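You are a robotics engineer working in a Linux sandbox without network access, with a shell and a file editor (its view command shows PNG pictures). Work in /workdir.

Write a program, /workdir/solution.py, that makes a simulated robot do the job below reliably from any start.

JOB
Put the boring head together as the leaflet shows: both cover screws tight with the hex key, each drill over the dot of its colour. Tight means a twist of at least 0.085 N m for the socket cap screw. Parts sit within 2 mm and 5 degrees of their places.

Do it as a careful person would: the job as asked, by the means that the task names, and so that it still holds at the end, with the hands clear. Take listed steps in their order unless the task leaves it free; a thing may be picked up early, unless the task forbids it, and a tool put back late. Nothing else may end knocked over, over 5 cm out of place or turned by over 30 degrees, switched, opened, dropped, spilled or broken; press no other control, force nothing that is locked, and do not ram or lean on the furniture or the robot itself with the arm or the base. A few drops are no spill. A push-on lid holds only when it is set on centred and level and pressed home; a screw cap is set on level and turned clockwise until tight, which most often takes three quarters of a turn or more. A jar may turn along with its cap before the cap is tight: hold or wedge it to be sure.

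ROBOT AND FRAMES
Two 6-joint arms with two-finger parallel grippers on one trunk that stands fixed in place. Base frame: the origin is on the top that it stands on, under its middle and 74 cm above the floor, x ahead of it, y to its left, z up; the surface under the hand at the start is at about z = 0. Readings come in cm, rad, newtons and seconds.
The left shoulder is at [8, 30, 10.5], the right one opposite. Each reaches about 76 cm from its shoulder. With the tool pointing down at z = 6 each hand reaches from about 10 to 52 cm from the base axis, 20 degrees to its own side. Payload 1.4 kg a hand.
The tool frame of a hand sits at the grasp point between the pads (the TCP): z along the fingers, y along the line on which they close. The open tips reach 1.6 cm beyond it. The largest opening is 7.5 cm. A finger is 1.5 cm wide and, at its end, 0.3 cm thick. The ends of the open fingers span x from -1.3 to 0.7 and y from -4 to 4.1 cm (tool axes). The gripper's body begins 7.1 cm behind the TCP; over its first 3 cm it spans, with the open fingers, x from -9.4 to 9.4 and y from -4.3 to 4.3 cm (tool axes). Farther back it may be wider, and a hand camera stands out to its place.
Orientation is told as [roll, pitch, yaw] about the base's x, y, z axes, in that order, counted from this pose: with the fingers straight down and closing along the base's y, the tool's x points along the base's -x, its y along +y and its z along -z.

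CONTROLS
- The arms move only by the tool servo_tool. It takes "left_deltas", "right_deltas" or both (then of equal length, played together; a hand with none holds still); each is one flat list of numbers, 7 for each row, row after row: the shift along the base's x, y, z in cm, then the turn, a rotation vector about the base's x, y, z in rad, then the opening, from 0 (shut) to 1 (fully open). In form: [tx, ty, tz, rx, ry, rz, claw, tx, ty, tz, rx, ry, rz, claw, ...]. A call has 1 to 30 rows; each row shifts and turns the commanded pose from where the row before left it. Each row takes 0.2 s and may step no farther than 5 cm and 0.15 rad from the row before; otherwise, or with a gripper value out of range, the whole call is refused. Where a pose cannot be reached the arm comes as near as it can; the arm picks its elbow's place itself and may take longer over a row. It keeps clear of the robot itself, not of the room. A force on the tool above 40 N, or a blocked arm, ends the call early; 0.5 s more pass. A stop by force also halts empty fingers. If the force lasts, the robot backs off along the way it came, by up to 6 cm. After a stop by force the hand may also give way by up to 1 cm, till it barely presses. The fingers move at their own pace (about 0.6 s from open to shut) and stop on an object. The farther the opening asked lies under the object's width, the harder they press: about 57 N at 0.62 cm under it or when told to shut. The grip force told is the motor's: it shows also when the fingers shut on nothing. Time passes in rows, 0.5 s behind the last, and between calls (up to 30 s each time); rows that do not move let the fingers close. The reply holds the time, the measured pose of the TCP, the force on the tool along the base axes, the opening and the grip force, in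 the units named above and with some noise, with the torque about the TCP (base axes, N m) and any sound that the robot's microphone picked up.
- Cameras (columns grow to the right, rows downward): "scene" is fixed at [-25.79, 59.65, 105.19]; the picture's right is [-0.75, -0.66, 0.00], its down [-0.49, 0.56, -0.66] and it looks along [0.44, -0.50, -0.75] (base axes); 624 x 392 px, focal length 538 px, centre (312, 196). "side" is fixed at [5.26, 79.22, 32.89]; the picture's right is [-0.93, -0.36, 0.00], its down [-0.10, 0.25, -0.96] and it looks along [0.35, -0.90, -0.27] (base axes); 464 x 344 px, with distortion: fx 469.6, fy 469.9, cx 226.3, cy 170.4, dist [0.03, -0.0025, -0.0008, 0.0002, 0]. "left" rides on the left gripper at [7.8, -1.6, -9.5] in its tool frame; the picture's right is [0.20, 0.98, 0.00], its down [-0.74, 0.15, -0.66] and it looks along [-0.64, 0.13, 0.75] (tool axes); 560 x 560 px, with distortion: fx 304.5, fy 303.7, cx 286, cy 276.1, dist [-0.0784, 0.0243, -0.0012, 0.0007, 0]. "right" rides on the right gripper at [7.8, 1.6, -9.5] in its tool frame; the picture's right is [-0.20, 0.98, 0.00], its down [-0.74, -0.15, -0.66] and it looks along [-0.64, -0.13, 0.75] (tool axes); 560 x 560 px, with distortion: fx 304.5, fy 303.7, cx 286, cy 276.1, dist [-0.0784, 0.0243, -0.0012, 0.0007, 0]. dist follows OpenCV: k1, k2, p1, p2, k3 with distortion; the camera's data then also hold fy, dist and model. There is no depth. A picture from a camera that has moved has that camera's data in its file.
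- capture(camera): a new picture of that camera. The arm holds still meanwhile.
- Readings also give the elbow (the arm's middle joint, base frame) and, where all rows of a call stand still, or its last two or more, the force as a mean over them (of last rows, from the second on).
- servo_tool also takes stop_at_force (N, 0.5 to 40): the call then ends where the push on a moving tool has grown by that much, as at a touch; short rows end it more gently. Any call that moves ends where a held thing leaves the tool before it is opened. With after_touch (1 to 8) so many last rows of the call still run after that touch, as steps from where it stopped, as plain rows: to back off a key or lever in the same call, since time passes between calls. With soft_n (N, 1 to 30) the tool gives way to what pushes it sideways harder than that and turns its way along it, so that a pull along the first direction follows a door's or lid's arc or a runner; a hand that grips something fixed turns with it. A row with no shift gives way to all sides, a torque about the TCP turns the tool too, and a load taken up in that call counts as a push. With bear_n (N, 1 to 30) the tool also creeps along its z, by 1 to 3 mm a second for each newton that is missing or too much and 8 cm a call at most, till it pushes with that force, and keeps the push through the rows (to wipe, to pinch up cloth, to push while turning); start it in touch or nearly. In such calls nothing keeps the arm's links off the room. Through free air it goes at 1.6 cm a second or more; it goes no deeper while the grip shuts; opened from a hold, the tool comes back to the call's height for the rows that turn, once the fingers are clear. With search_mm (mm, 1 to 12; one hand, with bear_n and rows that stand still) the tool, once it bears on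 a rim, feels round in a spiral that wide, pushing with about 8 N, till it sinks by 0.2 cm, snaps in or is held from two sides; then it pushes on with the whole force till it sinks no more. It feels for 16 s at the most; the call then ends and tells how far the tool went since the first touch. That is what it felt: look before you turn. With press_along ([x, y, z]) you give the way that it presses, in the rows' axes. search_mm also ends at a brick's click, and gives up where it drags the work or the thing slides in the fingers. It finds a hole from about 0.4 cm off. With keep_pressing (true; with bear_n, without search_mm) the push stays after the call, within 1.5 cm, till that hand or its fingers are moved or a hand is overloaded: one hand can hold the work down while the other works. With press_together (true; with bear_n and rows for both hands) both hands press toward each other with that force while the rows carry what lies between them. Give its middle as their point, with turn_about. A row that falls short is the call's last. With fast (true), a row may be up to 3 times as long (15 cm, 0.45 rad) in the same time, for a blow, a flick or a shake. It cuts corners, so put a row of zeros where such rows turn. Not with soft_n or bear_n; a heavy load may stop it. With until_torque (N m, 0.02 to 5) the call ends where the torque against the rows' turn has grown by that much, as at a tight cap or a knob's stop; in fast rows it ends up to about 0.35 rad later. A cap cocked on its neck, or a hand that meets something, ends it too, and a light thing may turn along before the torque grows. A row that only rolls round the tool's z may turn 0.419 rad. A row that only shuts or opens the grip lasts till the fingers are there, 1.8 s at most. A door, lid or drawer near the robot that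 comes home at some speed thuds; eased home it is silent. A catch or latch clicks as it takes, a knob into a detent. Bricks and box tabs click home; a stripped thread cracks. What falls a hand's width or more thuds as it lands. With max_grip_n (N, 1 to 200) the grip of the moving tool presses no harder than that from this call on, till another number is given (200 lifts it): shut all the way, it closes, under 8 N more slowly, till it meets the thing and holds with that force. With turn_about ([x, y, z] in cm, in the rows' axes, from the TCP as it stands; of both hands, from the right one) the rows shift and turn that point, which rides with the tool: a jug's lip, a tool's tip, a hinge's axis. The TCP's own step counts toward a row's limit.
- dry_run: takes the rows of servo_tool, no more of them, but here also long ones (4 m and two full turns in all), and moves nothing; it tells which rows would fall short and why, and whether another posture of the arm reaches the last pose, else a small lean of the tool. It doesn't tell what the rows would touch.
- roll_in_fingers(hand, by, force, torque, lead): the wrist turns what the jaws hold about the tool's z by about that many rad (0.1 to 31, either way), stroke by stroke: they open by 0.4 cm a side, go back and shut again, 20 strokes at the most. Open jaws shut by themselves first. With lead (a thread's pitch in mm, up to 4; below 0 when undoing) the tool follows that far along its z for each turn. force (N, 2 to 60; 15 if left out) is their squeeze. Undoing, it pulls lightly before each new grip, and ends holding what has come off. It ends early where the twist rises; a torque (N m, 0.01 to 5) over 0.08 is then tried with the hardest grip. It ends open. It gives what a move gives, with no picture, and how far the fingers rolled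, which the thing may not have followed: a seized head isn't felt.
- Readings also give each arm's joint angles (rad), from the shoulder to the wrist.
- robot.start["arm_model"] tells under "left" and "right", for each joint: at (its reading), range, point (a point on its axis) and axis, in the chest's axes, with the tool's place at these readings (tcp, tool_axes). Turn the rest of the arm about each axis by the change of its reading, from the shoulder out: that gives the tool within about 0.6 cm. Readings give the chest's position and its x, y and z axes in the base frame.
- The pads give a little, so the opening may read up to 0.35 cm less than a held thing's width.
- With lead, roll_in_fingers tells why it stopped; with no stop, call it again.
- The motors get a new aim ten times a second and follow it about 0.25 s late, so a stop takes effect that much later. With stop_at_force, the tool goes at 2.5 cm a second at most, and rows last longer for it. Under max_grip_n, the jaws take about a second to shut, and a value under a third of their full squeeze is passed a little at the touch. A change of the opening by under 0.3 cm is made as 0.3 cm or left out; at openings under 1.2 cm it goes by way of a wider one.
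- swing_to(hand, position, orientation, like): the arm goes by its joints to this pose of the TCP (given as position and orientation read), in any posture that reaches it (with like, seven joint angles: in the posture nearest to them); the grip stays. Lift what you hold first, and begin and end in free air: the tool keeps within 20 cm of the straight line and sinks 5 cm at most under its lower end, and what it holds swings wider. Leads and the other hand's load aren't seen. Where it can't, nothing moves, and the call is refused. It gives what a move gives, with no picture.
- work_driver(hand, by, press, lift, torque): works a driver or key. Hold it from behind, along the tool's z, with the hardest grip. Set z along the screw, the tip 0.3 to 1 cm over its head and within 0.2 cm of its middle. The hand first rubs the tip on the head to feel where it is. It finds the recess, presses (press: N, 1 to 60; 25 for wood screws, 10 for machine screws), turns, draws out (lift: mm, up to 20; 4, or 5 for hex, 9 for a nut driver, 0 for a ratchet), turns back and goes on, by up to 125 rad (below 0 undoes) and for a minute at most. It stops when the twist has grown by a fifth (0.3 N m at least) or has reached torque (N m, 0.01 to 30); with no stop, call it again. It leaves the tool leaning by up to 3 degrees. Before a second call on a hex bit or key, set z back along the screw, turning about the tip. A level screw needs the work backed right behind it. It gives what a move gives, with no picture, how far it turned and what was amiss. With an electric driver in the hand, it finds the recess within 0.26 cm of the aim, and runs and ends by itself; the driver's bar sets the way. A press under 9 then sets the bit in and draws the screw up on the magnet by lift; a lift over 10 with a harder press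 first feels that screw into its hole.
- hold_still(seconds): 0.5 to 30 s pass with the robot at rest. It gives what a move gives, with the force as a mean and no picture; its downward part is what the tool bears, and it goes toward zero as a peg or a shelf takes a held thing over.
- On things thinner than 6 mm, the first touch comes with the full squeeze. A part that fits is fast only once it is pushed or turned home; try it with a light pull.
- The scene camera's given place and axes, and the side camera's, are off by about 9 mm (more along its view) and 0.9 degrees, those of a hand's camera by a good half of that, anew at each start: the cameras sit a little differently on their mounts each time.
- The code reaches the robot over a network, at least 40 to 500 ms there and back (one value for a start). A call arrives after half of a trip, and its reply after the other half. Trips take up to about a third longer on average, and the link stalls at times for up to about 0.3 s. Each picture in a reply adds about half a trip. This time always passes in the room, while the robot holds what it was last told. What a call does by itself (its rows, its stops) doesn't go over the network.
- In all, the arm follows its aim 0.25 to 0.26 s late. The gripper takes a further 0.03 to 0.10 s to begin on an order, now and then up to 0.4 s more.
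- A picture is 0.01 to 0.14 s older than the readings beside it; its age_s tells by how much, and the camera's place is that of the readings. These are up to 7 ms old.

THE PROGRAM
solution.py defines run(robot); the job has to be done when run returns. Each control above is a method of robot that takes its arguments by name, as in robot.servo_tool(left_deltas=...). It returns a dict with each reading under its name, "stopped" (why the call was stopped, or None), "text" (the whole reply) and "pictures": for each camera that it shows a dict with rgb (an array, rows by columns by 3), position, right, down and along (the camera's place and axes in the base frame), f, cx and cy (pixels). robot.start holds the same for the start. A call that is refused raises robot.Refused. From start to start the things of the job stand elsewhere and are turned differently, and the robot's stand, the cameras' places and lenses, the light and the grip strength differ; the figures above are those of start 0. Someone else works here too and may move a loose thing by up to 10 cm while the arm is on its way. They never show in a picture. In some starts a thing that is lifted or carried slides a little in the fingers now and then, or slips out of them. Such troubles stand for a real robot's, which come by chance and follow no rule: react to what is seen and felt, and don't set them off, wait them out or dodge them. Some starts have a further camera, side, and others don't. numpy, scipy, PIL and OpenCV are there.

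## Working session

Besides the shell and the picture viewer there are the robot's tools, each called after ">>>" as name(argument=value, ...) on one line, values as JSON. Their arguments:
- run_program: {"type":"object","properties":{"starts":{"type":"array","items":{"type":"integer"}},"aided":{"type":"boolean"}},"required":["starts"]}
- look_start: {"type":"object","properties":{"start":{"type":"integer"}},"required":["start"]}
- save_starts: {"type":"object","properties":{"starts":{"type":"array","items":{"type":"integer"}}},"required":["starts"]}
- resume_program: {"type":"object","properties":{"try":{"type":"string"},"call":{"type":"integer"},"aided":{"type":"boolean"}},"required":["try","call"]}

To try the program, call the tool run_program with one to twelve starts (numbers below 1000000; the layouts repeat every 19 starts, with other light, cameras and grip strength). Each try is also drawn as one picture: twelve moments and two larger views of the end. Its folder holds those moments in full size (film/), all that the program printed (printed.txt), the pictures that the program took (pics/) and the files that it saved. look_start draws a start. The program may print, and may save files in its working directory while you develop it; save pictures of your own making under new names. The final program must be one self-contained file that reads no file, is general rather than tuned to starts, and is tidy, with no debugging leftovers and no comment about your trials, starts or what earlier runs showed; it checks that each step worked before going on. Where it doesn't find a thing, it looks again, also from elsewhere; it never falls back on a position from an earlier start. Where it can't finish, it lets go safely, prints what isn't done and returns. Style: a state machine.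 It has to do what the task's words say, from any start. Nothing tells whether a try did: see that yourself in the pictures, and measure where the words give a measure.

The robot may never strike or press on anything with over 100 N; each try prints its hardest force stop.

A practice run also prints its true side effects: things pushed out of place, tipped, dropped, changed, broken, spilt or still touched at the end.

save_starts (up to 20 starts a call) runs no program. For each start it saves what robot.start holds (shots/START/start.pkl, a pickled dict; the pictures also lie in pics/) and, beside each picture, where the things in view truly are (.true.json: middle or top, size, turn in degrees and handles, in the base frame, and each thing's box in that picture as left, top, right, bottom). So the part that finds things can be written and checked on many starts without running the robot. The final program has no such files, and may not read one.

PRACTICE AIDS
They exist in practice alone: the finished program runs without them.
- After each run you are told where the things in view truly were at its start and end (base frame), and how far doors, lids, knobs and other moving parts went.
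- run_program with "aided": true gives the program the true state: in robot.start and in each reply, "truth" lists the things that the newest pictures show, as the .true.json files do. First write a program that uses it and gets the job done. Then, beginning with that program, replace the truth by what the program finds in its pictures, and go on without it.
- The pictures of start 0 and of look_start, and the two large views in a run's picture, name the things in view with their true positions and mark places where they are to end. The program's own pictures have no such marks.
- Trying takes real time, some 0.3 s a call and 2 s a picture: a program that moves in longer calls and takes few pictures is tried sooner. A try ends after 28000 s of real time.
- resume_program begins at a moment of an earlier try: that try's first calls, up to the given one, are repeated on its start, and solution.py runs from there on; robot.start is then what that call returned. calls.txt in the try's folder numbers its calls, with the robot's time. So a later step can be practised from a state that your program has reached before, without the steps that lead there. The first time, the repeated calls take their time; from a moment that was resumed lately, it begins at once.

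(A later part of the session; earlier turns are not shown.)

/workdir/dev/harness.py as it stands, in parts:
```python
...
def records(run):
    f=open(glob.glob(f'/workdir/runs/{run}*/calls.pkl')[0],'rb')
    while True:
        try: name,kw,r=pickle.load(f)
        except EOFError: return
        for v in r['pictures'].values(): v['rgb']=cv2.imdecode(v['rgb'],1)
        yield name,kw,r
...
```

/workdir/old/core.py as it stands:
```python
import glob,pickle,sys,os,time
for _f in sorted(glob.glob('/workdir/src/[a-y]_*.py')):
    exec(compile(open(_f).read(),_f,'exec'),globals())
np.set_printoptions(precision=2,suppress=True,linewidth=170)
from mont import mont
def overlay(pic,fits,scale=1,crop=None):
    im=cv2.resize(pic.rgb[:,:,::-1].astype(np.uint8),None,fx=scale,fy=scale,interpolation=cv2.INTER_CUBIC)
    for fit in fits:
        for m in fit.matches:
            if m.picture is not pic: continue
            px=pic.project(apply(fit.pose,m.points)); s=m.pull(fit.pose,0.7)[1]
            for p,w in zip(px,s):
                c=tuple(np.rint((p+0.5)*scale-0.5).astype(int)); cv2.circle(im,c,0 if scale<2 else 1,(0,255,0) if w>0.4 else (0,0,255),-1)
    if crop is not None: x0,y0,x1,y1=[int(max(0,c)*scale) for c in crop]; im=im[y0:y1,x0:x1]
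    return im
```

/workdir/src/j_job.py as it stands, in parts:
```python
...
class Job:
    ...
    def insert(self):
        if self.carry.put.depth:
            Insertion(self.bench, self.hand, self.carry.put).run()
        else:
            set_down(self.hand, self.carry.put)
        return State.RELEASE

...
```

```bash
cd /workdir/dev && cat > tr.py <<'E'
from harness import *
run,name,a,b=sys.argv[1],sys.argv[2],int(sys.argv[3]),int(sys.argv[4])
for i,(n,kw,r) in enumerate(records(run)):
    if i>b: break
    if i>=a:
        t=r.get('truth') or []
        if isinstance(t,dict): t=t.get('things',[])
        h='left' if 'left' in str(kw)[:30] else 'right'
        print(i,n,r.get(h+'_position'),r.get(h+'_wrist_force'),[(x.get('centre'),x.get('tilt'),x.get('foot_top_z')) for x in t if name in x['name']][:3])
E
python tr.py 028_start1 'red dowel' 449 470; python - <<'E'
import sys; sys.path.insert(0,'/workdir/dev')
from harness import *
seen={}
for i,(n,kw,r) in enumerate(records('028_start1')):
    t=r.get('truth') or []
    if i==467: print(t)
    for x in t:
        seen.setdefault(x['name'],[]).append(i)
    if i>470: break
print({k:(len(v),v[-5:]) for k,v in seen.items()})
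E
```

```text
449 capture None None [([37.5, 12.9, 11.4], 1, [8.6, 14.3]), ([34.5, -26.8, 4.1], 0, [1.2, 6.9]), ([39.5, -26.8, 4.1], 0, [1.2, 6.9])]
450 servo_tool [37.45, 13.09, 12.41] [0.1, -0.2, 1.8] [([37.4, 13.0, 10.5], 2, [7.6, 13.3]), ([34.5, -26.8, 4.1], 0, [1.2, 6.9]), ([39.5, -26.8, 4.1], 0, [1.2, 6.9])]
451 capture None None [([37.4, 13.0, 10.5], 2, [7.6, 13.3]), ([34.5, -26.8, 4.1], 0, [1.2, 6.9]), ([39.5, -26.8, 4.1], 0, [1.2, 6.9])]
452 servo_tool [37.82, 13.21, 12.25] [-7.6, -10.1, -4.8] [([37.7, 13.1, 10.3], 2, [7.4, 13.2]), ([34.5, -26.8, 4.1], 0, [1.2, 6.9]), ([39.5, -26.8, 4.1], 0, [1.2, 6.9])]
453 servo_tool [37.83, 13.11, 12.15] [1.3, 2.7, 1.2] [([37.7, 13.0, 10.2], 2, [7.3, 13.0]), ([34.5, -26.8, 4.1], 0, [1.2, 6.9]), ([39.5, -26.8, 4.1], 0, [1.2, 6.9])]
454 servo_tool [37.86, 13.17, 11.15] [4.7, 7.5, 3.3] [([37.8, 13.0, 9.1], 2, [6.3, 12.0]), ([34.5, -26.8, 4.1], 0, [1.2, 6.9]), ([39.5, -26.8, 4.1], 0, [1.2, 6.9])]
455 servo_tool [37.82, 13.2, 10.15] [6.7, 7.8, 6.7] [([37.8, 13.0, 8.2], 2, [5.3, 11.0]), ([34.5, -26.8, 4.1], 0, [1.2, 6.9]), ([39.5, -26.8, 4.1], 0, [1.2, 6.9])]
456 servo_tool [37.72, 13.21, 9.92] [0.5, 1.4, 13.9] [([37.8, 13.0, 8.1], 1, [5.3, 11.0]), ([34.5, -26.8, 4.1], 0, [1.2, 6.9]), ([39.5, -26.8, 4.1], 0, [1.2, 6.9])]
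457 servo_tool [37.72, 13.22, 9.91] [1.5, 1.6, 13.5] [([37.8, 13.0, 8.1], 1, [5.3, 11.0]), ([34.5, -26.8, 4.1], 0, [1.2, 6.9]), ([39.5, -26.8, 4.1], 0, [1.2, 6.9])]
458 servo_tool [37.7, 13.29, 9.89] [-5.4, -7.7, 8.3] [([37.8, 13.0, 8.1], 1, [5.3, 11.0]), ([34.5, -26.8, 4.1], 0, [1.2, 6.9]), ([39.5, -26.8, 4.1], 0, [1.2, 6.9])]
459 servo_tool [37.66, 13.3, 9.9] [1.3, 0.2, 13.9] [([37.8, 13.0, 8.1], 1, [5.3, 11.0]), ([34.5, -26.8, 4.1], 0, [1.2, 6.9]), ([39.5, -26.8, 4.1], 0, [1.2, 6.9])]
460 servo_tool [37.73, 13.29, 9.88] [-6.4, -9.1, 8.6] [([37.8, 13.0, 8.1], 1, [5.3, 11.0]), ([34.5, -26.8, 4.1], 0, [1.2, 6.9]), ([39.5, -26.8, 4.1], 0, [1.2, 6.9])]
461 servo_tool [37.69, 13.31, 9.87] [-4.0, -5.6, 11.6] [([37.8, 13.0, 8.1], 1, [5.3, 11.0]), ([34.5, -26.8, 4.1], 0, [1.2, 6.9]), ([39.5, -26.8, 4.1], 0, [1.2, 6.9])]
462 servo_tool [37.79, 13.27, 12.42] [-5.9, -9.0, -4.2] [([37.9, 13.1, 10.5], 2, [7.6, 13.3]), ([34.5, -26.8, 4.1], 0, [1.2, 6.9]), ([39.5, -26.8, 4.1], 0, [1.2, 6.9])]
463 servo_tool [37.87, 13.23, 12.44] [-5.1, -7.6, -3.6] [([37.9, 13.1, 10.5], 1, [7.6, 13.4]), ([34.5, -26.8, 4.1], 0, [1.2, 6.9]), ([39.5, -26.8, 4.1], 0, [1.2, 6.9])]
464 servo_tool [37.78, 13.01, 12.17] [7.0, 8.1, 3.3] [([37.7, 12.9, 10.1], 2, [7.3, 13.0]), ([34.5, -26.8, 4.1], 0, [1.2, 6.9]), ([39.5, -26.8, 4.1], 0, [1.2, 6.9])]
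465 servo_tool [37.68, 13.03, 11.96] [1.8, 1.5, 10.6] [([37.7, 12.9, 10.1], 1, [7.3, 13.0]), ([34.5, -26.8, 4.1], 0, [1.2, 6.9]), ([39.5, -26.8, 4.1], 0, [1.2, 6.9])]
466 servo_tool [37.83, 13.17, 12.28] [-8.0, -10.6, -5.2] [([37.8, 13.0, 10.3], 2, [7.5, 13.2]), ([34.5, -26.8, 4.1], 0, [1.2, 6.9]), ([39.5, -26.8, 4.1], 0, [1.2, 6.9])]
467 capture None None [([37.8, 13.0, 10.4], 2, [7.5, 13.2]), ([34.5, -26.8, 4.1], 0, [1.2, 6.9]), ([39.5, -26.8, 4.1], 0, [1.2, 6.9])]
468 servo_tool [37.71, 13.22, 11.13] [7.3, 8.0, 3.0] [([37.8, 13.0, 9.1], 2, [6.2, 11.9]), ([34.5, -26.8, 4.1], 0, [1.2, 6.9]), ([39.5, -26.8, 4.1], 0, [1.2, 6.9])]
469 servo_tool [37.7, 13.26, 10.12] [5.1, 6.3, 5.8] [([37.8, 13.0, 8.2], 1, [5.3, 11.0]), ([34.5, -26.8, 4.1], 0, [1.2, 6.9]), ([39.5, -26.8, 4.1], 0, [1.2, 6.9])]
470 servo_tool [37.68, 13.2, 9.9] [1.8, 2.0, 14.5] [([37.8, 13.0, 8.1], 1, [5.3, 11.0]), ([34.5, -26.8, 4.1], 0, [1.2, 6.9]), ([39.5, -26.8, 4.1], 0, [1.2, 6.9])]
[{'name': 'geared spindle', 'centre': [37.7, 0.2, 4.7], 'size': [3.2, 3.2, 5.2], 'yaw': -40.0, 'tilt': 0, 'foot_top_z': [2.1, 7.3]}, {'name': 'red dowel drill', 'centre': [37.8, 13.0, 10.4], 'size': [1.0, 1.0, 5.7], 'yaw': -50.0, 'tilt': 2, 'foot_top_z': [7.5, 13.2]}, {'name': 'geared spindle', 'centre': [37.7, 6.6, 4.7], 'size': [3.2, 3.2, 5.2], 'yaw': -176.0, 'tilt': 0, 'foot_top_z': [2.1, 7.3]}, {'name': 'black dowel drill', 'centre': [39.5, -22.4, 4.1], 'size': [1.0, 1.0, 5.7], 'yaw': -90.0, 'tilt': 0, 'foot_top_z': [1.2, 6.9]}, {'name': 'geared spindle', 'centre': [37.7, 3.4, 4.7], 'size': [3.2, 3.2, 5.2], 'yaw': -29.0, 'tilt': 0, 'foot_top_z': [2.1, 7.3]}, {'name': 'red dowel drill', 'centre': [34.5, -26.8, 4.1], 'size': [1.0, 1.0, 5.7], 'yaw': -90.0, 'tilt': 0, 'foot_top_z': [1.2, 6.9]}, {'name': 'geared spindle', 'centre':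 [37.8, 13.0, 4.7], 'size': [3.2, 3.2, 5.2], 'yaw': 142.0, 'tilt': 0, 'foot_top_z': [2.1, 7.3]}, {'name': 'black dowel drill', 'centre': [34.5, -18.0, 4.1], 'size': [1.0, 1.0, 5.7], 'yaw': -90.0, 'tilt': 0, 'foot_top_z': [1.2, 6.9]}, {'name': 'geared spindle', 'centre': [37.7, 9.8, 4.7], 'size': [3.2, 3.2, 5.2], 'yaw': 180.0, 'tilt': 0, 'foot_top_z': [2.1, 7.3]}, {'name': 'red dowel drill', 'centre': [39.5, -26.8, 4.1], 'size': [1.0, 1.0, 5.7], 'yaw': -90.0, 'tilt': 0, 'foot_top_z': [1.2, 6.9]}, {'name': 'geared spindle', 'centre': [37.6, -3.0, 4.7], 'size': [3.2, 3.2, 5.2], 'yaw': 40.0, 'tilt': 0, 'foot_top_z': [2.1, 7.3]}, {'name': 'black dowel drill', 'centre': [34.5, -22.4, 4.1], 'size': [1.0, 1.0, 5.7], 'yaw': -90.0, 'tilt': 0, 'foot_top_z': [1.2, 6.9]}, {'name': 'gear cover plate', 'centre': [37.7, 5.0, 4.5], 'size': [25.0, 5.4, 0.8], 'yaw': -90.0, 'tilt': 0, 'foot_top_z': [4.1, 4.9]}, {'name': 'brass index pin', 'centre': [51.0, -18.6, 3.4], 'size': [1.4, 1.4, 4.9], 'yaw': -84.0, 'tilt': 0, 'foot_top_z': [0.9, 5.8]}, {'name': 'socket cap screw', 'centre': [37.6, -6.2, 5.0], 'size': [1.0, 1.0, 2.0], 'yaw': 149.0, 'tilt': 0, 'foot_top_z': [4.0, 6.0]}, {'name': 'socket cap screw', 'centre': [37.8, 16.2, 5.0], 'size': [1.0, 1.0, 2.0], 'yaw': 164.0, 'tilt': 0, 'foot_top_z': [4.0, 6.0]}]
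{'geared spindle': (2832, [471, 471, 471, 471, 471]), 'red dowel drill': (1416, [470, 470, 471, 471, 471]), 'black dowel drill': (1416, [470, 470, 471, 471, 471]), 'gear cover plate': (472, [467, 468, 469, 470, 471]), 'brass index pin': (472, [467, 468, 469, 470, 471]), 'socket cap screw': (944, [469, 470, 470, 471, 471])}
```

View /workdir/runs/028_start1/film.png

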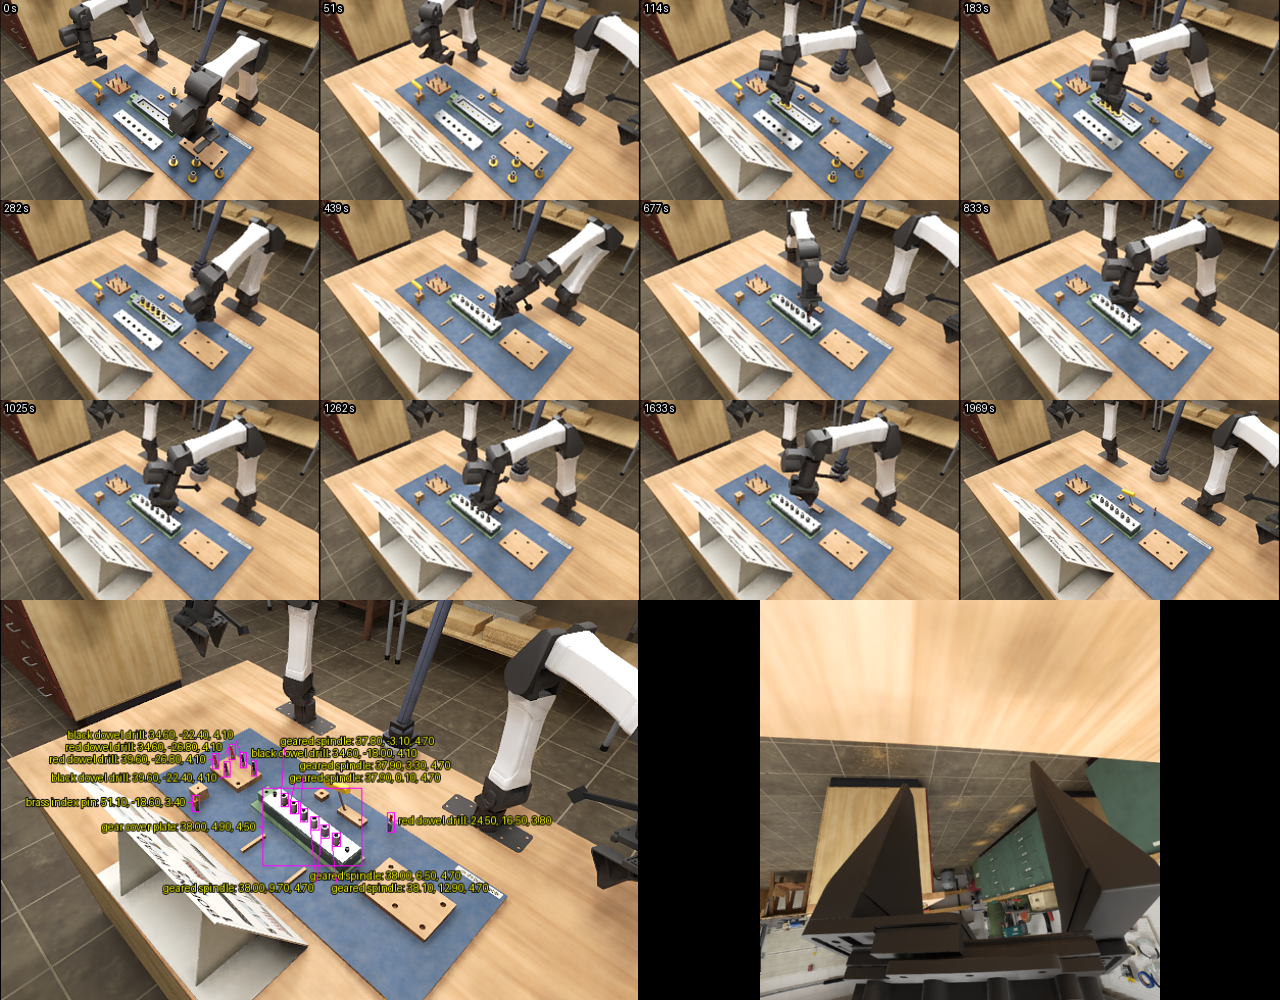

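```bash
cd /workdir/dev && python - <<'E'
from harness import *
# key truth anywhere?
for run in ('028_start1','028_start2','028_start4','028_start5'):
    k=[i for i,(n,kw,r) in enumerate(records(run)) if any('key' in x['name'] for x in r.get('truth') or [])]
    print(run,len(k),k[:1],k[-1:])
E
ls /workdir/old /workdir/pics
```

```text
028_start1 0 [] []
028_start2 0 [] []
028_start4 0 [] []
028_start5 7 [159] [308]
/workdir/old:
ba0.py
calib0.py
core.py
crop.py
dims.py
dims2.py
fing.py
grip0.py
kin.py
mont.py
show.py
src1
src3

/workdir/pics:
```

```bash
cd /workdir; ls; ls src dev runs | head -100; wc -l src/*.py dev/*.py; cat solution.py
```

```text
dev
old
pics
runs
shots
solution.py
src
start0
v
dev:
__pycache__
ba0.py
calib0.py
col.py
core.py
crop.py
dims.pkl
dims.py
dims2.py
dims3.py
dims4.py
e1.py
e2.py
e3.py
e4.py
fake.py
fing.py
fr.py
grip0.py
harness.py
kin.py
leaf.py
mont.py
ov.py
plan0.py
rep.py
show.py
stock.py
strip.py
t1.py
t2.py
t3.py
t4.py
t5.py
tr.py
walk.py

runs:
002_start13
003_start0
004_start0
005_start18
005_start3
006_start10
006_start13
006_start15
007_start19
007_start32
008_start1
009_start2
009_start3
010_start3
011_start3
012_start3
013_start3
014_start3
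015_start3
016_start3
017_start3
018_start3
019_start3
020_start3
021_start3
022_start3
023_start3
024_start3
025_start3
026_start3
027_start3
028_start1
028_start2
028_start4
028_start5

src:
a_geometry.py
b_arm.py
c_vision.py
d_things.py
e_hand.py
f_planning.py
g_bench.py
h_carrying.py
i_key.py
j_job.py
   117 src/a_geometry.py
   123 src/b_arm.py
   340 src/c_vision.py
   277 src/d_things.py
   138 src/e_hand.py
   168 src/f_planning.py
   351 src/g_bench.py
   161 src/h_carrying.py
   129 src/i_key.py
   270 src/j_job.py
    39 dev/ba0.py
    24 dev/calib0.py
    20 dev/col.py
    23 dev/core.py
     9 dev/crop.py
    76 dev/dims.py
    36 dev/dims2.py
    27 dev/dims3.py
    11 dev/dims4.py
    18 dev/e1.py
    40 dev/e2.py
    31 dev/e3.py
    58 dev/e4.py
     8 dev/fake.py
    42 dev/fing.py
    15 dev/fr.py
    33 dev/grip0.py
   107 dev/harness.py
    78 dev/kin.py
    15 dev/leaf.py
    10 dev/mont.py
     7 dev/ov.py
    50 dev/plan0.py
     7 dev/rep.py
     5 dev/show.py
    17 dev/stock.py
    18 dev/strip.py
    19 dev/t1.py
     9 dev/t2.py
    13 dev/t3.py
    17 dev/t4.py
    16 dev/t5.py
     9 dev/tr.py
    23 dev/walk.py
  3004 total
import sys; sys.path.insert(0,'/workdir/dev')
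from e4 import *
quick()
def run(robot): launch(robot,lambda r: Job(r).run())
```

```bash
cd /workdir; cat src/a_geometry.py src/b_arm.py
```

```text
import math
from dataclasses import dataclass
from enum import Enum, auto
from functools import cache, cached_property
from typing import Callable

import cv2
import numpy as np
from scipy.spatial import ConvexHull
from scipy.spatial.transform import Rotation

# ---------------------------------------------------------------------------
# Poses: 4 x 4 matrices or stacks of them, in cm and rad
# ---------------------------------------------------------------------------

UP = np.array([0.0, 0.0, 1.0])


def about(axis, a):
    a = np.asarray(a, float)
    i, j = (axis + 1) % 3, (axis + 2) % 3
    T = np.zeros(a.shape + (4, 4))
    T[..., axis, axis] = T[..., 3, 3] = 1
    T[..., i, i] = T[..., j, j] = np.cos(a)
    T[..., j, i], T[..., i, j] = np.sin(a), -np.sin(a)
    return T


def rx(a):
    return about(0, a)


def ry(a):
    return about(1, a)


def rz(a):
    return about(2, a)


def shift(x=0.0, y=0.0, z=0.0):
    T = rz(np.zeros(np.broadcast(x, y, z).shape))
    T[..., 0, 3], T[..., 1, 3], T[..., 2, 3] = x, y, z
    return T


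def shift_by(vector):
    return shift(*np.moveaxis(np.asarray(vector, float), -1, 0))


def turn_by(vector):
    vector = np.array(vector, float)
    T = rz(np.zeros(vector.shape[:-1]))
    T[..., :3, :3] = Rotation.from_rotvec(vector.reshape(-1, 3)).as_matrix().reshape(vector.shape + (3,))
    return T


def rotvec(T):
    return Rotation.from_matrix(T[..., :3, :3].reshape(-1, 3, 3)).as_rotvec().reshape(T.shape[:-2] + (3,))


def inv(T):
    return np.linalg.inv(T)


def apply(T, points):
    points = np.asarray(points, float)
    if points.ndim == 1:
        return T[..., :3, :3] @ points + T[..., :3, 3]
    return points @ np.swapaxes(T[..., :3, :3], -1, -2) + T[..., None, :3, 3]


def norm(v):
    return np.linalg.norm(v, axis=-1)


def unit(v):
    return v / (norm(v)[..., None] + 1e-12)


def angle(a, b):
    return np.arccos(np.clip((unit(a) * unit(b)).sum(-1), -1, 1))


def tilt_of(T):
    return float(angle(T[:3, 2], UP))


def heading_of(T):
    """The direction toward which the z axis of a pose is tilted."""
    return math.atan2(T[1, 2], T[0, 2])


def yaw_of(T):
    return math.atan2(T[1, 0], T[0, 0])


def turn_onto(a, b):
    """The smallest rotation that takes the direction a to the direction b."""
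    return turn_by(unit(np.cross(a, b)) * angle(a, b))


def twisted(T, twist, pivot):
    """T shifted by twist[:3] and turned by twist[3:] about the point pivot."""
    return shift_by(pivot + twist[..., :3]) @ turn_by(twist[..., 3:]) @ shift_by(-pivot) @ T


def difference(A, B):
    """The twist about the origin of the pose B that takes it to the pose A."""
    return np.concatenate([A[..., :3, 3] - B[..., :3, 3], rotvec(A @ inv(B))], -1)


def spreads(shifts, turns, frame=np.eye(4)):
    """Twists along and about the axes of a frame, as columns, each one standard deviation long."""
    return np.kron(np.eye(2), frame[:3, :3]) * np.r_[np.broadcast_to(shifts, 3), np.broadcast_to(turns, 3)]


# ---------------------------------------------------------------------------
# The arms: kinematics in the frame of the first joint, and their errors
# ---------------------------------------------------------------------------

SHOULDERS = {"left": shift(6.0, 30.0, 10.51), "right": shift(6.0, -30.0, 10.51)}
SHOULDER_OFFSET, UPPER_ARM, FOREARM, FOREARM_BEND, WRIST_LINK = 2.0, 26.4, 25.23, 0.24, 7.4
WRIST_IN_TOOL = np.array([-4.4, 0.0, -16.62])
JOINTS_LOW = np.array([-2.5, -1.536, 0.45, -1.536, -1.536, -2.059])
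JOINTS_HIGH = np.array([2.5, 2.059, 3.054, 1.536, 1.536, 2.059])
DOWN = ry(math.pi)


def wrist_frame(q):
    upper = q[..., 1]
    fore = upper + q[..., 2] - FOREARM_BEND
    pitch = upper + q[..., 2] + q[..., 3] - math.pi
    out = SHOULDER_OFFSET + UPPER_ARM * np.sin(upper) + FOREARM * np.sin(fore) - WRIST_LINK * np.sin(pitch)
    up = UPPER_ARM * np.cos(upper) + FOREARM * np.cos(fore) - WRIST_LINK * np.cos(pitch)
    return rz(q[..., 0]) @ shift(out, 0, up) @ ry(pitch)


def forward(q):
    return wrist_frame(q) @ rx(q[..., 4]) @ rz(q[..., 5]) @ DOWN @ shift_by(-WRIST_IN_TOOL)


def inverse(T):
    """The joint angles for tool poses. Out of reach, the elbow comes out straight, beyond its range."""
    wrist = apply(T, WRIST_IN_TOOL)
    azimuth = np.arctan2(wrist[..., 1], wrist[..., 0])
    M = rz(-azimuth) @ T @ DOWN
    pitch = np.arctan2(M[..., 0, 2], M[..., 2, 2])
    out = norm(wrist[..., :2]) - SHOULDER_OFFSET + WRIST_LINK * np.sin(pitch)
    up = wrist[..., 2] + WRIST_LINK * np.cos(pitch)
    elbow = np.arccos(np.clip((out ** 2 + up ** 2 - UPPER_ARM ** 2 - FOREARM ** 2) / (2 * UPPER_ARM * FOREARM), -1, 1))
    upper = np.arctan2(out, up) - np.arctan2(FOREARM * np.sin(elbow), UPPER_ARM + FOREARM * np.cos(elbow))
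    elbow = elbow + FOREARM_BEND
    return np.stack([azimuth, upper, elbow, pitch + math.pi - upper - elbow,
                     -np.arcsin(np.clip(M[..., 1, 2], -1, 1)), np.arctan2(M[..., 1, 0], M[..., 1, 1])], -1)


def joint_margin(q):
    return np.minimum(q - JOINTS_LOW, JOINTS_HIGH - q).min(-1)


class Calibration:
    """Where a tool truly is in the kit's frame for the joint angles read, learnt from the pictures of its camera."""

    BASE, TOOL, OFFSET, GAIN, SAG, PLAY = (slice(6 * k, 6 * k + 6) for k in range(6))
    SPREAD = np.r_[2.0, 2.0, 1.0, 0.02, 0.02, 0.03, [0.15] * 3, [0.01] * 3, 0.02, 0.03, 0.03, 0.05, 0.05, 0.05,
                   [0.012] * 6, [0.01] * 6, [0.002] * 6]
    MIDDLE = np.array([0.0, 0.5, 1.5, 0.9, 0.0, 0.0])
    UNEXPLAINED = 0.0012

    def __init__(self, shoulder, mount):
        self.shoulder, self.mount = shoulder, mount
        self.values, self.covariance = np.zeros(36), np.diag(self.SPREAD ** 2)
        self.sights = []
        self.last_joints, self.last_error = np.zeros(6), np.zeros(6)

    def joint_error(self, q, ways, values):
        """Offsets, gains, bending under the arm's weight, and play, which goes by the ways the joints last moved."""
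        upper, fore, pitch = np.moveaxis(np.cumsum(q[..., 1:4], -1), -1, 0)
        levers = np.stack([np.sin(upper), np.sin(fore - FOREARM_BEND), np.sin(pitch)], -1)
        sag = values[..., self.SAG] * levers[..., [0, 1, 2, 1, 2, 2]]
        bends = np.stack([0 * sag[..., 0], sag[..., :3].sum(-1), sag[..., 3:5].sum(-1), sag[..., 5]] + [0 * sag[..., 0]] * 2, -1)
        return values[..., self.OFFSET] + values[..., self.GAIN] * (q - self.MIDDLE) + bends + values[..., self.PLAY] * ways

    def local_error(self, q):
        return self.last_error * np.exp(-((q - self.last_joints) ** 2).sum(-1, keepdims=True) / 0.5 ** 2)

    def ends(self, values):
        base, tool = values[..., self.BASE], values[..., self.TOOL]
        return self.shoulder @ shift_by(base[..., :3]) @ turn_by(base[..., 3:]), shift_by(tool[..., :3]) @ turn_by(tool[..., 3:])

    def tool(self, q, ways=0.0):
        base, tip = self.ends(self.values)
        return base @ forward(q + self.joint_error(q, ways, self.values) + self.local_error(q)) @ tip

    def wrist(self, q):
        return self.ends(self.values)[0] @ wrist_frame(q + self.joint_error(q, 0.0, self.values))

    def joints(self, T, ways=0.0):
        """The joint angles to be read with the tool at T."""
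        base, tip = self.ends(self.values)
        q = true = inverse(inv(base) @ T @ inv(tip))
        for _ in range(3):
            q = true - self.joint_error(q, ways, self.values) - self.local_error(q)
        return q

    def cameras(self, q, ways):
        """The camera poses for rows of joint angles, and their Jacobians by the values."""
        values = (self.values + np.vstack([np.zeros(36), np.eye(36) * 1e-4]))[:, None]
        base, tip = self.ends(values)
        poses = base @ forward(q + self.joint_error(q, ways, values)) @ tip @ self.mount
        return poses[0], difference(poses[1:], poses[0]).transpose(1, 2, 0) / 1e-4

    def scatter(self, J):
        by_joints = J[..., self.OFFSET] * self.UNEXPLAINED
        return by_joints @ np.swapaxes(by_joints, -1, -2) + spreads(0.02, 0.0005) ** 2

    def uncertainty(self, q, ways):
        J = self.cameras(q[None], ways[None])[1][0]
        return J @ self.covariance @ J.T + self.scatter(J)

    def learn(self, q, ways, camera, covariance):
        self.sights.append((q, ways, camera, covariance))
        joints, ways, seen, noise = (np.array(column) for column in zip(*self.sights))
        for _ in range(3 if len(self.sights) < 5 else 2):
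            poses, J = self.cameras(joints, ways)
            gaps = difference(seen, poses)
            weights = inv(noise + self.scatter(J))
            if len(self.sights) >= 5:
                weights /= np.maximum(1, np.einsum("ni,nij,nj->n", gaps, weights, gaps) / 15)[:, None, None]
            weighted = np.swapaxes(J, 1, 2) @ weights
            self.covariance = inv((weighted @ J).sum(0) + np.diag(self.SPREAD ** -2))
            step = self.covariance @ (np.einsum("nij,nj->i", weighted, gaps) - self.values / self.SPREAD ** 2)
            self.values = self.values + step
        by_joints = J[-1][:, self.OFFSET]
        self.last_joints = q
        self.last_error = np.linalg.solve(by_joints.T @ inv(covariance) @ by_joints + np.eye(6) / 0.003 ** 2,
                                          by_joints.T @ inv(covariance) @ (gaps[-1] - J[-1] @ step))
```

```bash
cd /workdir; cat src/c_vision.py
```

```text
# ---------------------------------------------------------------------------
# Vision: shapes of boxes and rods, fitted to the edges and colours of pictures
# ---------------------------------------------------------------------------

MAT, WOOD, GREEN, BRASS, RED, BLACK, STEEL, WHITE, HOLE, YELLOW, FINGER, BACKGROUND, DOT, UNKNOWN = range(14)

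# Mean and spread of log(red / blue), log greenness and log brightness, with the mat's tint taken out.
COLOURS = {
    MAT: ((-0.52, 0.00, 0.0), (0.11, 0.05, 0.45)),
    WOOD: ((0.46, 0.00, 0.4), (0.17, 0.06, 0.60)),
    GREEN: ((0.03, 0.28, 0.0), (0.16, 0.09, 0.70)),
    BRASS: ((1.10, 0.30, -0.1), (0.42, 0.17, 0.70)),
    RED: ((1.10, -0.65, -0.4), (0.45, 0.25, 0.60)),
    BLACK: ((-0.15, 0.00, -1.3), (0.33, 0.08, 0.36)),
    STEEL: ((-0.03, 0.00, -0.1), (0.20, 0.06, 0.75)),
    WHITE: ((0.02, 0.00, 0.4), (0.14, 0.06, 0.50)),
    HOLE: ((0.10, 0.00, -1.0), (0.40, 0.12, 0.80)),
    YELLOW: ((1.60, 0.65, 0.2), (0.50, 0.22, 0.50)),
    FINGER: ((0.08, 0.00, -0.8), (0.16, 0.06, 0.42)),
}
QUARTER_TURN = np.array([[0.0, 1.0], [-1.0, 0.0]])
BORDER = 30
FAR = 1e4
BACKDROP_SIZE = 50      # a solid larger than this is backdrop: its edges aren't used


class Picture:
    """A camera's picture without its distortion, with a likelihood map for each material."""

    def __init__(self, data, usual_tint=None):
        rows, cols = data["rgb"].shape[:2]
        self.f = float(data["f"])
        self.centre = np.array([data["cx"], data["cy"]], float) + BORDER
        given = np.array([[data["f"], 0, data["cx"]], [0, data.get("fy", data["f"]), data["cy"]], [0, 0, 1]], float)
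        plain = np.array([[self.f, 0, self.centre[0]], [0, self.f, self.centre[1]], [0, 0, 1]])
        size = (cols + 2 * BORDER, rows + 2 * BORDER)
        mx, my = cv2.initUndistortRectifyMap(given, np.array(data.get("dist", np.zeros(5)), float), None, plain, size, cv2.CV_32FC1)
        self.rgb = cv2.remap(data["rgb"].astype(np.float32), mx - 0.5, my - 0.5, cv2.INTER_CUBIC, borderMode=cv2.BORDER_REPLICATE).clip(0, 255)
        # How far each pixel sees: nothing outside the frame, and no farther than the fingers where they are in the way.
        self.sight = np.where((mx > 2) & (my > 2) & (mx < cols - 2) & (my < rows - 2), FAR, 0).astype(np.float32)
        axes = np.array([data["right"], data["down"], data["along"]]).T
        self.pose = shift_by(data["position"]) @ turn_by(rotvec(axes))
        self.trusted = False    # whether the pose is good enough to measure things by
        self.classify(usual_tint)

    def classify(self, usual_tint):
        """Takes the tint from the mat where enough of it shows, and rates every pixel for each material."""
        r, g, b = cv2.split(np.log(cv2.GaussianBlur(self.rgb, (0, 0), 0.7) + 12))
        colour = np.array([r - b, g - (r + b) / 2, (r + g + b) / 3])
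        coarse = colour[:, ::4, ::4][:, self.sight[::4, ::4] > 0]
        mat = coarse[:, (coarse[0] < -0.3) & (abs(coarse[1]) < 0.15) & (coarse[2] > 4.0)]
        if mat.shape[1] > (20 if usual_tint is None else 300):
            self.tint = np.median(mat, 1) - COLOURS[MAT][0]
        else:
            self.tint = np.array([0, 0, 4.8]) if usual_tint is None else usual_tint
        self.likelihood = np.full((UNKNOWN + 1,) + r.shape, 0.5, np.float32)
        for material, (mean, spread) in COLOURS.items():
            off = 1 + sum(np.square((c - float(m)) / s) for c, m, s in zip(colour, mean + self.tint, spread)) / 8
            self.likelihood[material] = 1 / (off * off * off)
        self.likelihood[BACKGROUND] = np.square(np.square(1 - self.likelihood[FINGER]))
        self.likelihood[DOT] = np.maximum(self.likelihood[RED], self.likelihood[BLACK])

    @property
    def eye(self):
        return self.pose[:3, 3]

    def project(self, points):
        local = apply(inv(self.pose), points)
        return local[..., :2] / np.maximum(local[..., 2:], 1e-3) * self.f + self.centre

    def rays(self, pixels):
        flat = (np.asarray(pixels, float) - self.centre) / self.f
        return unit(np.concatenate([flat, np.ones(flat.shape[:-1] + (1,))], -1)) @ self.pose[:3, :3].T

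    def on_plane(self, pixels, height):
        rays = self.rays(pixels)
        return self.eye + rays * ((height - self.eye[2]) / np.minimum(rays[..., 2], -1e-3))[..., None]

    def index(self, pixels):
        rows, cols = self.sight.shape
        return np.rint(pixels[..., 1].clip(0, rows - 1)).astype(int), np.rint(pixels[..., 0].clip(0, cols - 1)).astype(int)

    def shows(self, pixels, distance):
        return self.sight[self.index(pixels)] > distance

    def rate(self, pixels, materials):
        return self.likelihood[(materials,) + self.index(pixels)]


def box(x, y, z, material):
    ranges = np.array([x, y, z], float)
    return False, shift(*ranges.mean(1)), np.diff(ranges)[:, 0] / 2, material


def rod(radius, z0, z1, material):
    return True, shift(z=(z0 + z1) / 2), np.array([radius, radius, (z1 - z0) / 2]), material


def disc(radius, centre, material, facing=np.eye(4), layer=1):
    """A round mark or the mouth of a hole, lying on a face."""
    return True, shift(*centre) @ facing, np.array([radius, radius, 0.002 * layer]), material


def rounded_box(half, radius, material):
    """A box about the origin, with rods for its rounded edges."""
    solids, inner = [box(*[(0.3 * radius - h, h - 0.3 * radius) for h in half], material)], np.array(half) - radius
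    for axis, facing in enumerate((ry(math.pi / 2), rx(math.pi / 2), np.eye(4))):
        for signs in ((0, 1, 1), (0, 1, -1), (0, -1, 1), (0, -1, -1)):
            solids.append((True, shift_by(inner * np.roll(signs, axis)) @ facing, np.array([radius, radius, inner[axis]]), material))
    return solids


class Shape:
    """Boxes and rods in one frame: casts rays at them and lists points along their edges."""

    def __init__(self, solids):
        self.solids = solids
        self.round = np.array([s[0] for s in solids])
        self.frames = np.array([s[1] for s in solids])
        self.sizes = np.array([s[2] for s in solids])
        self.materials = np.array([s[3] for s in solids] + [UNKNOWN])

    def placed(self, T):
        return [(kind, T @ frame, size, material) for kind, frame, size, material in self.solids]

    def cast(self, origin, rays):
        """For each ray: the distance to the first solid, that solid (-1 for none) and its face."""
        R = self.frames[:, :3, :3]
        o = np.einsum("mi,mij->mj", origin - self.frames[:, :3, 3], R)[:, :, None].astype(np.float32)
        d = (R.transpose(0, 2, 1) @ rays.T).astype(np.float32)
        d[abs(d) < 1e-7] = 1e-7
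        half = self.sizes[:, :, None].astype(np.float32) / abs(d)
        enter, leave = -o / d - half, -o / d + half
        k = self.round
        a = d[k, 0] ** 2 + d[k, 1] ** 2
        middle = -(o[k, 0] * d[k, 0] + o[k, 1] * d[k, 1]) / a
        chord = (self.sizes[k, :1] ** 2 - (o[k, 0] + middle * d[k, 0]) ** 2 - (o[k, 1] + middle * d[k, 1]) ** 2) / a
        chord = np.sign(chord) * np.sqrt(abs(chord))
        enter[k, 0] = enter[k, 1] = middle - chord
        leave[k, 0] = leave[k, 1] = middle + chord
        first = enter.max(1)
        first[(first > leave.min(1)) | (first < 0)] = FAR
        solid, each = first.argmin(0), np.arange(len(rays))
        distance = first[solid, each]
        return distance, np.where(distance < FAR, solid, -1), enter[solid, :, each].argmax(1)

    def heights(self, places):
        """How high the solids reach over places, given by rows that begin with x and y."""
        eye = UP * FAR / 2
        rays = unit(np.c_[places[:, :2], np.zeros(len(places))] - eye)
        return (eye[2] + rays[:, 2] * self.cast(eye, rays)[0]).clip(0)

    def distance(self, points, limit):
        """How far points are from the nearest solid, up to a limit; below zero inside it."""
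        flat = points.reshape(-1, 3)
        nearest = np.full(len(flat), float(limit))
        x, y, z = np.ascontiguousarray(flat.T)
        for is_round, frame, size, _ in self.solids:
            if size.min() < 0.02:
                continue
            centre, reach = frame[:3, 3], abs(frame[:3, :3]) @ size + limit
            near = np.flatnonzero(abs(y - centre[1]) < reach[1])
            near = near[(abs(x[near] - centre[0]) < reach[0]) & (abs(z[near] - centre[2]) < reach[2])]
            if len(near):
                local = abs((flat[near] - centre) @ frame[:3, :3])
                if is_round:
                    local = np.c_[np.hypot(local[:, 0], local[:, 1]), local[:, 2]]
                beyond = local - size[-local.shape[1]:]
                nearest[near] = np.minimum(nearest[near], norm(np.maximum(beyond, 0)) + np.minimum(beyond.max(1), 0))
        return nearest.reshape(points.shape[:-1])

    @cached_property
    def fixed_edges(self):
        """Rows of a point on an edge, in units of its solid's size, the edge's tangent and the solid's number."""
        rows = []
        for k, (is_round, _, size, _) in enumerate(self.solids):
            if is_round:
                a = np.linspace(0, 2 * math.pi, int(np.clip(size[0] * 45, 16, 60)), endpoint=False)
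                for end in (1, -1)[: 1 + (size[2] > 0.02)]:
                    rows.append(np.c_[np.cos(a), np.sin(a), a * 0 + end, -np.sin(a), np.cos(a), a * 0, a * 0 + k])
            elif size.max() < BACKDROP_SIZE:
                for axis in range(3):
                    count = int(min(size[axis] * 2 / 0.3, 90))
                    for u, v in ((1, 1), (1, -1), (-1, 1), (-1, -1)) * (count > 0):
                        row = np.zeros((count, 7))
                        row[:, axis] = (np.arange(count) + 0.5) * 2 / count - 1
                        row[:, (axis + 1) % 3], row[:, (axis + 2) % 3], row[:, 3 + axis], row[:, 6] = u, v, 1, k
                        rows.append(row)
        return np.vstack(rows)

    @cached_property
    def outline(self):
        return self.place_rows(self.fixed_edges)[0]

    def place_rows(self, rows):
        k = rows[:, 6].astype(int)
        R = self.frames[k, :3, :3]
        return np.einsum("nij,nj->ni", R, rows[:, :3] * self.sizes[k]) + self.frames[k, :3, 3], np.einsum("nij,nj->ni", R, rows[:, 3:6])

    def edges(self, eye):
        """Points on the edges and on the rods' outlines as seen from eye, with their tangents."""
        rows = [self.fixed_edges]
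        for k in np.flatnonzero(self.round & (self.sizes[:, 2] > 0.1)):
            x, y, _ = apply(inv(self.frames[k]), eye)
            if math.hypot(x, y) > self.sizes[k, 0]:
                count = max(2, int(self.sizes[k, 2] * 2 / 0.09))
                z = (np.arange(count) + 0.5) * 2 / count - 1
                for side in (-1, 1):
                    a = math.atan2(y, x) + side * math.acos(self.sizes[k, 0] / math.hypot(x, y))
                    rows.append(np.c_[z * 0 + math.cos(a), z * 0 + math.sin(a), z, z * 0, z * 0, z * 0 + 1, z * 0 + k])
        return self.place_rows(np.vstack(rows))

    def visible_edges(self, picture, T, others):
        """The edge points that stand out clearly in a picture, their normals there and the materials on their two sides."""
        eye = picture.eye
        points, tangents = self.edges(apply(inv(T), eye))
        world = apply(T, points)
        pixels, depth = picture.project(world), norm(world - eye)
        along = picture.project(world + 0.01 * tangents @ T[:3, :3].T) - pixels
        keep = np.flatnonzero(picture.shows(pixels, depth) & (norm(along) > 0.02))
        scene = Shape(self.placed(T) + list(others))
        keep = keep[scene.cast(eye, unit(world[keep] - eye))[0] > depth[keep] - 0.04]
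        across = unit(along[keep]) @ QUARTER_TURN
        probes = pixels[keep] + np.array([-2.2, -0.4, 0.4, 2.2])[:, None, None] * across
        distance, solid, face = (a.reshape(4, -1) for a in scene.cast(eye, picture.rays(probes.reshape(-1, 2))))
        material = np.where(picture.shows(probes, distance - 1), scene.materials[solid], FINGER)
        look = np.where(material == FINGER, -1, material * 3 + face * (material != YELLOW))
        step = abs(distance[1] - distance[2]) > 0.05 * depth[keep]
        clear = ((look[1] != look[2]) | step) & (look[0] == look[1]) & (look[2] == look[3])
        clear &= (material[1] != UNKNOWN) | (material[2] != UNKNOWN)
        clear &= picture.shows(probes[0], depth[keep]) & picture.shows(probes[3], depth[keep])
        return points[keep[clear]], across[clear], material[1:3, clear]


class EdgeMatches:
    """The edge points of a shape that a picture should show, each with the picture's edges near it."""

    def __init__(self, picture, shape, T, others, reach):
        self.picture = picture
        self.points, self.across, self.sides = shape.visible_edges(picture, T, others)
        self.pixels = picture.project(apply(T, self.points))
        if len(self.points):
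            self.search(reach)

    def search(self, reach):
        """Finds the steps in colour across each edge and rates them by the materials on their two sides."""
        picture = self.picture
        s = np.arange(-reach - 1.5, reach + 1.6, 0.5)
        line = self.pixels[:, None] + s[None, :, None] * self.across[:, None]
        along = self.across[:, None, ::-1] * [1, -1]
        profile = sum(cv2.remap(picture.rgb, (line + k * along).astype(np.float32), None, cv2.INTER_LINEAR) for k in (-1, 0, 1)) / 3
        profile = cv2.GaussianBlur(profile, (5, 1), 0.9)
        slope = norm(profile[:, 2:] - profile[:, :-2])
        before, peak, after = slope[:, :-2], slope[:, 1:-1], slope[:, 2:]
        self.offsets = s[2:-2] + 0.25 * (after - before) / np.maximum(2 * peak - before - after, 1e-3)
        line, side = line[:, 2:-2], 2.0 * self.across[:, None]
        fits = picture.rate(line - side, self.sides[0][:, None]) * picture.rate(line + side, self.sides[1][:, None])
        strength = peak ** 2 / (peak ** 2 + 12.0 ** 2)
        self.weights = ((peak > before) & (peak >= after) & picture.shows(line, 0)) * strength * fits / (fits + 0.02)
        self.offsets[self.weights == 0] = 0

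    def pull(self, T, sigma):
        """How far, in pixels, each point has to go to meet its edge, and how sure that is."""
        gone = ((self.picture.project(apply(T, self.points)) - self.pixels) * self.across).sum(1)
        gaps = self.offsets - gone[:, None]
        weights = self.weights * np.exp(-0.5 * (gaps / sigma) ** 2)
        total = weights.sum(1)
        return (weights * gaps).sum(1) / (total + 1e-9), total / (total + 0.15)

    def jacobian(self, T, pivot):
        camera = self.picture.pose
        world = apply(T, self.points)
        local = apply(inv(camera), world)
        g = np.c_[self.across, -(self.across * local[:, :2]).sum(1) / local[:, 2]] * (self.picture.f / local[:, 2:])
        g = g @ camera[:3, :3].T
        return np.c_[g, np.cross(world - pivot, g)]


@dataclass
class Fit:
    pose: np.ndarray
    covariance: np.ndarray      # of a twist about the fit's pivot
    support: float              # share of the expected edge points that were found
    count: int                  # number of expected edge points
    strain: float               # distance from the first guess, in its standard deviations
    matches: list


def fit_edges(shape, guess, freedom, pivot, pictures, others=(), sigmas=(4.0, 2.0, 1.0)):
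    """Moves a shape until its edges lie on those of the pictures.

    The columns of freedom are the twists about pivot that it may make, each one standard deviation long.
    """
    x, T = np.zeros(freedom.shape[1]), guess
    information, matches = np.eye(len(x)), []
    for sigma in sigmas:
        matches = [EdgeMatches(p, shape, T, others, math.ceil(2.5 * sigma + 1)) for p in pictures]
        matches = [m for m in matches if len(m.points)]
        for _ in range(6):
            information, gradient = np.eye(len(x)), -x
            for m in matches:
                gaps, sure = m.pull(T, sigma)
                J = m.jacobian(T, pivot + (freedom @ x)[:3]) @ freedom
                sure = sure / (sigma ** 2 * (0.5 + sure.sum() / 150))
                information = information + J.T @ (J * sure[:, None])
                gradient = gradient + J.T @ (gaps * sure)
            x = x + np.linalg.solve(information, gradient)
            T = twisted(guess, freedom @ x, pivot)
    sure = np.concatenate([m.pull(T, 0.7)[1] for m in matches] + [np.zeros(0)])
    support = float(sure.sum() / max(len(sure), 1))
    return Fit(T, freedom @ np.linalg.inv(information) @ freedom.T, support, len(sure), norm(x), matches)


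def fit_colours(shape, guess, freedom, pivot, picture, others=()):
    """Rough search for the pose at which the faces of a shape lie on their colours in a picture."""
    rows, cols = picture.sight.shape
    rays, eye = picture.rays(np.mgrid[-40:cols + 40:6, -40:rows + 40:6].reshape(2, -1).T), picture.eye
    scene = Shape(shape.placed(guess) + list(others))
    distance, solid, _ = scene.cast(eye, rays)
    keep = (solid < len(shape.solids)) & (scene.materials[solid] != UNKNOWN)
    points, materials = (eye + rays * distance[:, None])[keep], scene.materials[solid[keep]]
    if len(points) < 50:
        return guess
    random = np.random.default_rng(0)
    keep = random.random(len(points)) < np.where(materials <= WOOD, 600, 250) / np.bincount(materials)[materials]
    points, materials = points[keep], materials[keep]
    rating = np.where(picture.sight < FAR, np.float32(-0.15), np.minimum(np.log((picture.likelihood + 0.03) * 5), 0))
    for layer in rating:
        layer[:] = cv2.GaussianBlur(layer, (0, 0), 2.0)
    mean, spread = np.zeros(freedom.shape[1]), np.eye(freedom.shape[1])
    for _ in range(16):
        trials = random.multivariate_normal(mean, spread, 400)
        pixels = picture.project(apply(twisted(np.eye(4), trials @ freedom.T, pivot), points))
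        scores = rating[(materials,) + picture.index(pixels)].sum(1) - 1.5 * (trials ** 2).sum(1)
        best = trials[np.argsort(scores)[-50:]]
        spread = 0.85 * (best - mean).T @ (best - mean) / len(best) + 0.15 * spread
        mean = best.mean(0)
    return twisted(guess, freedom @ mean, pivot)
```

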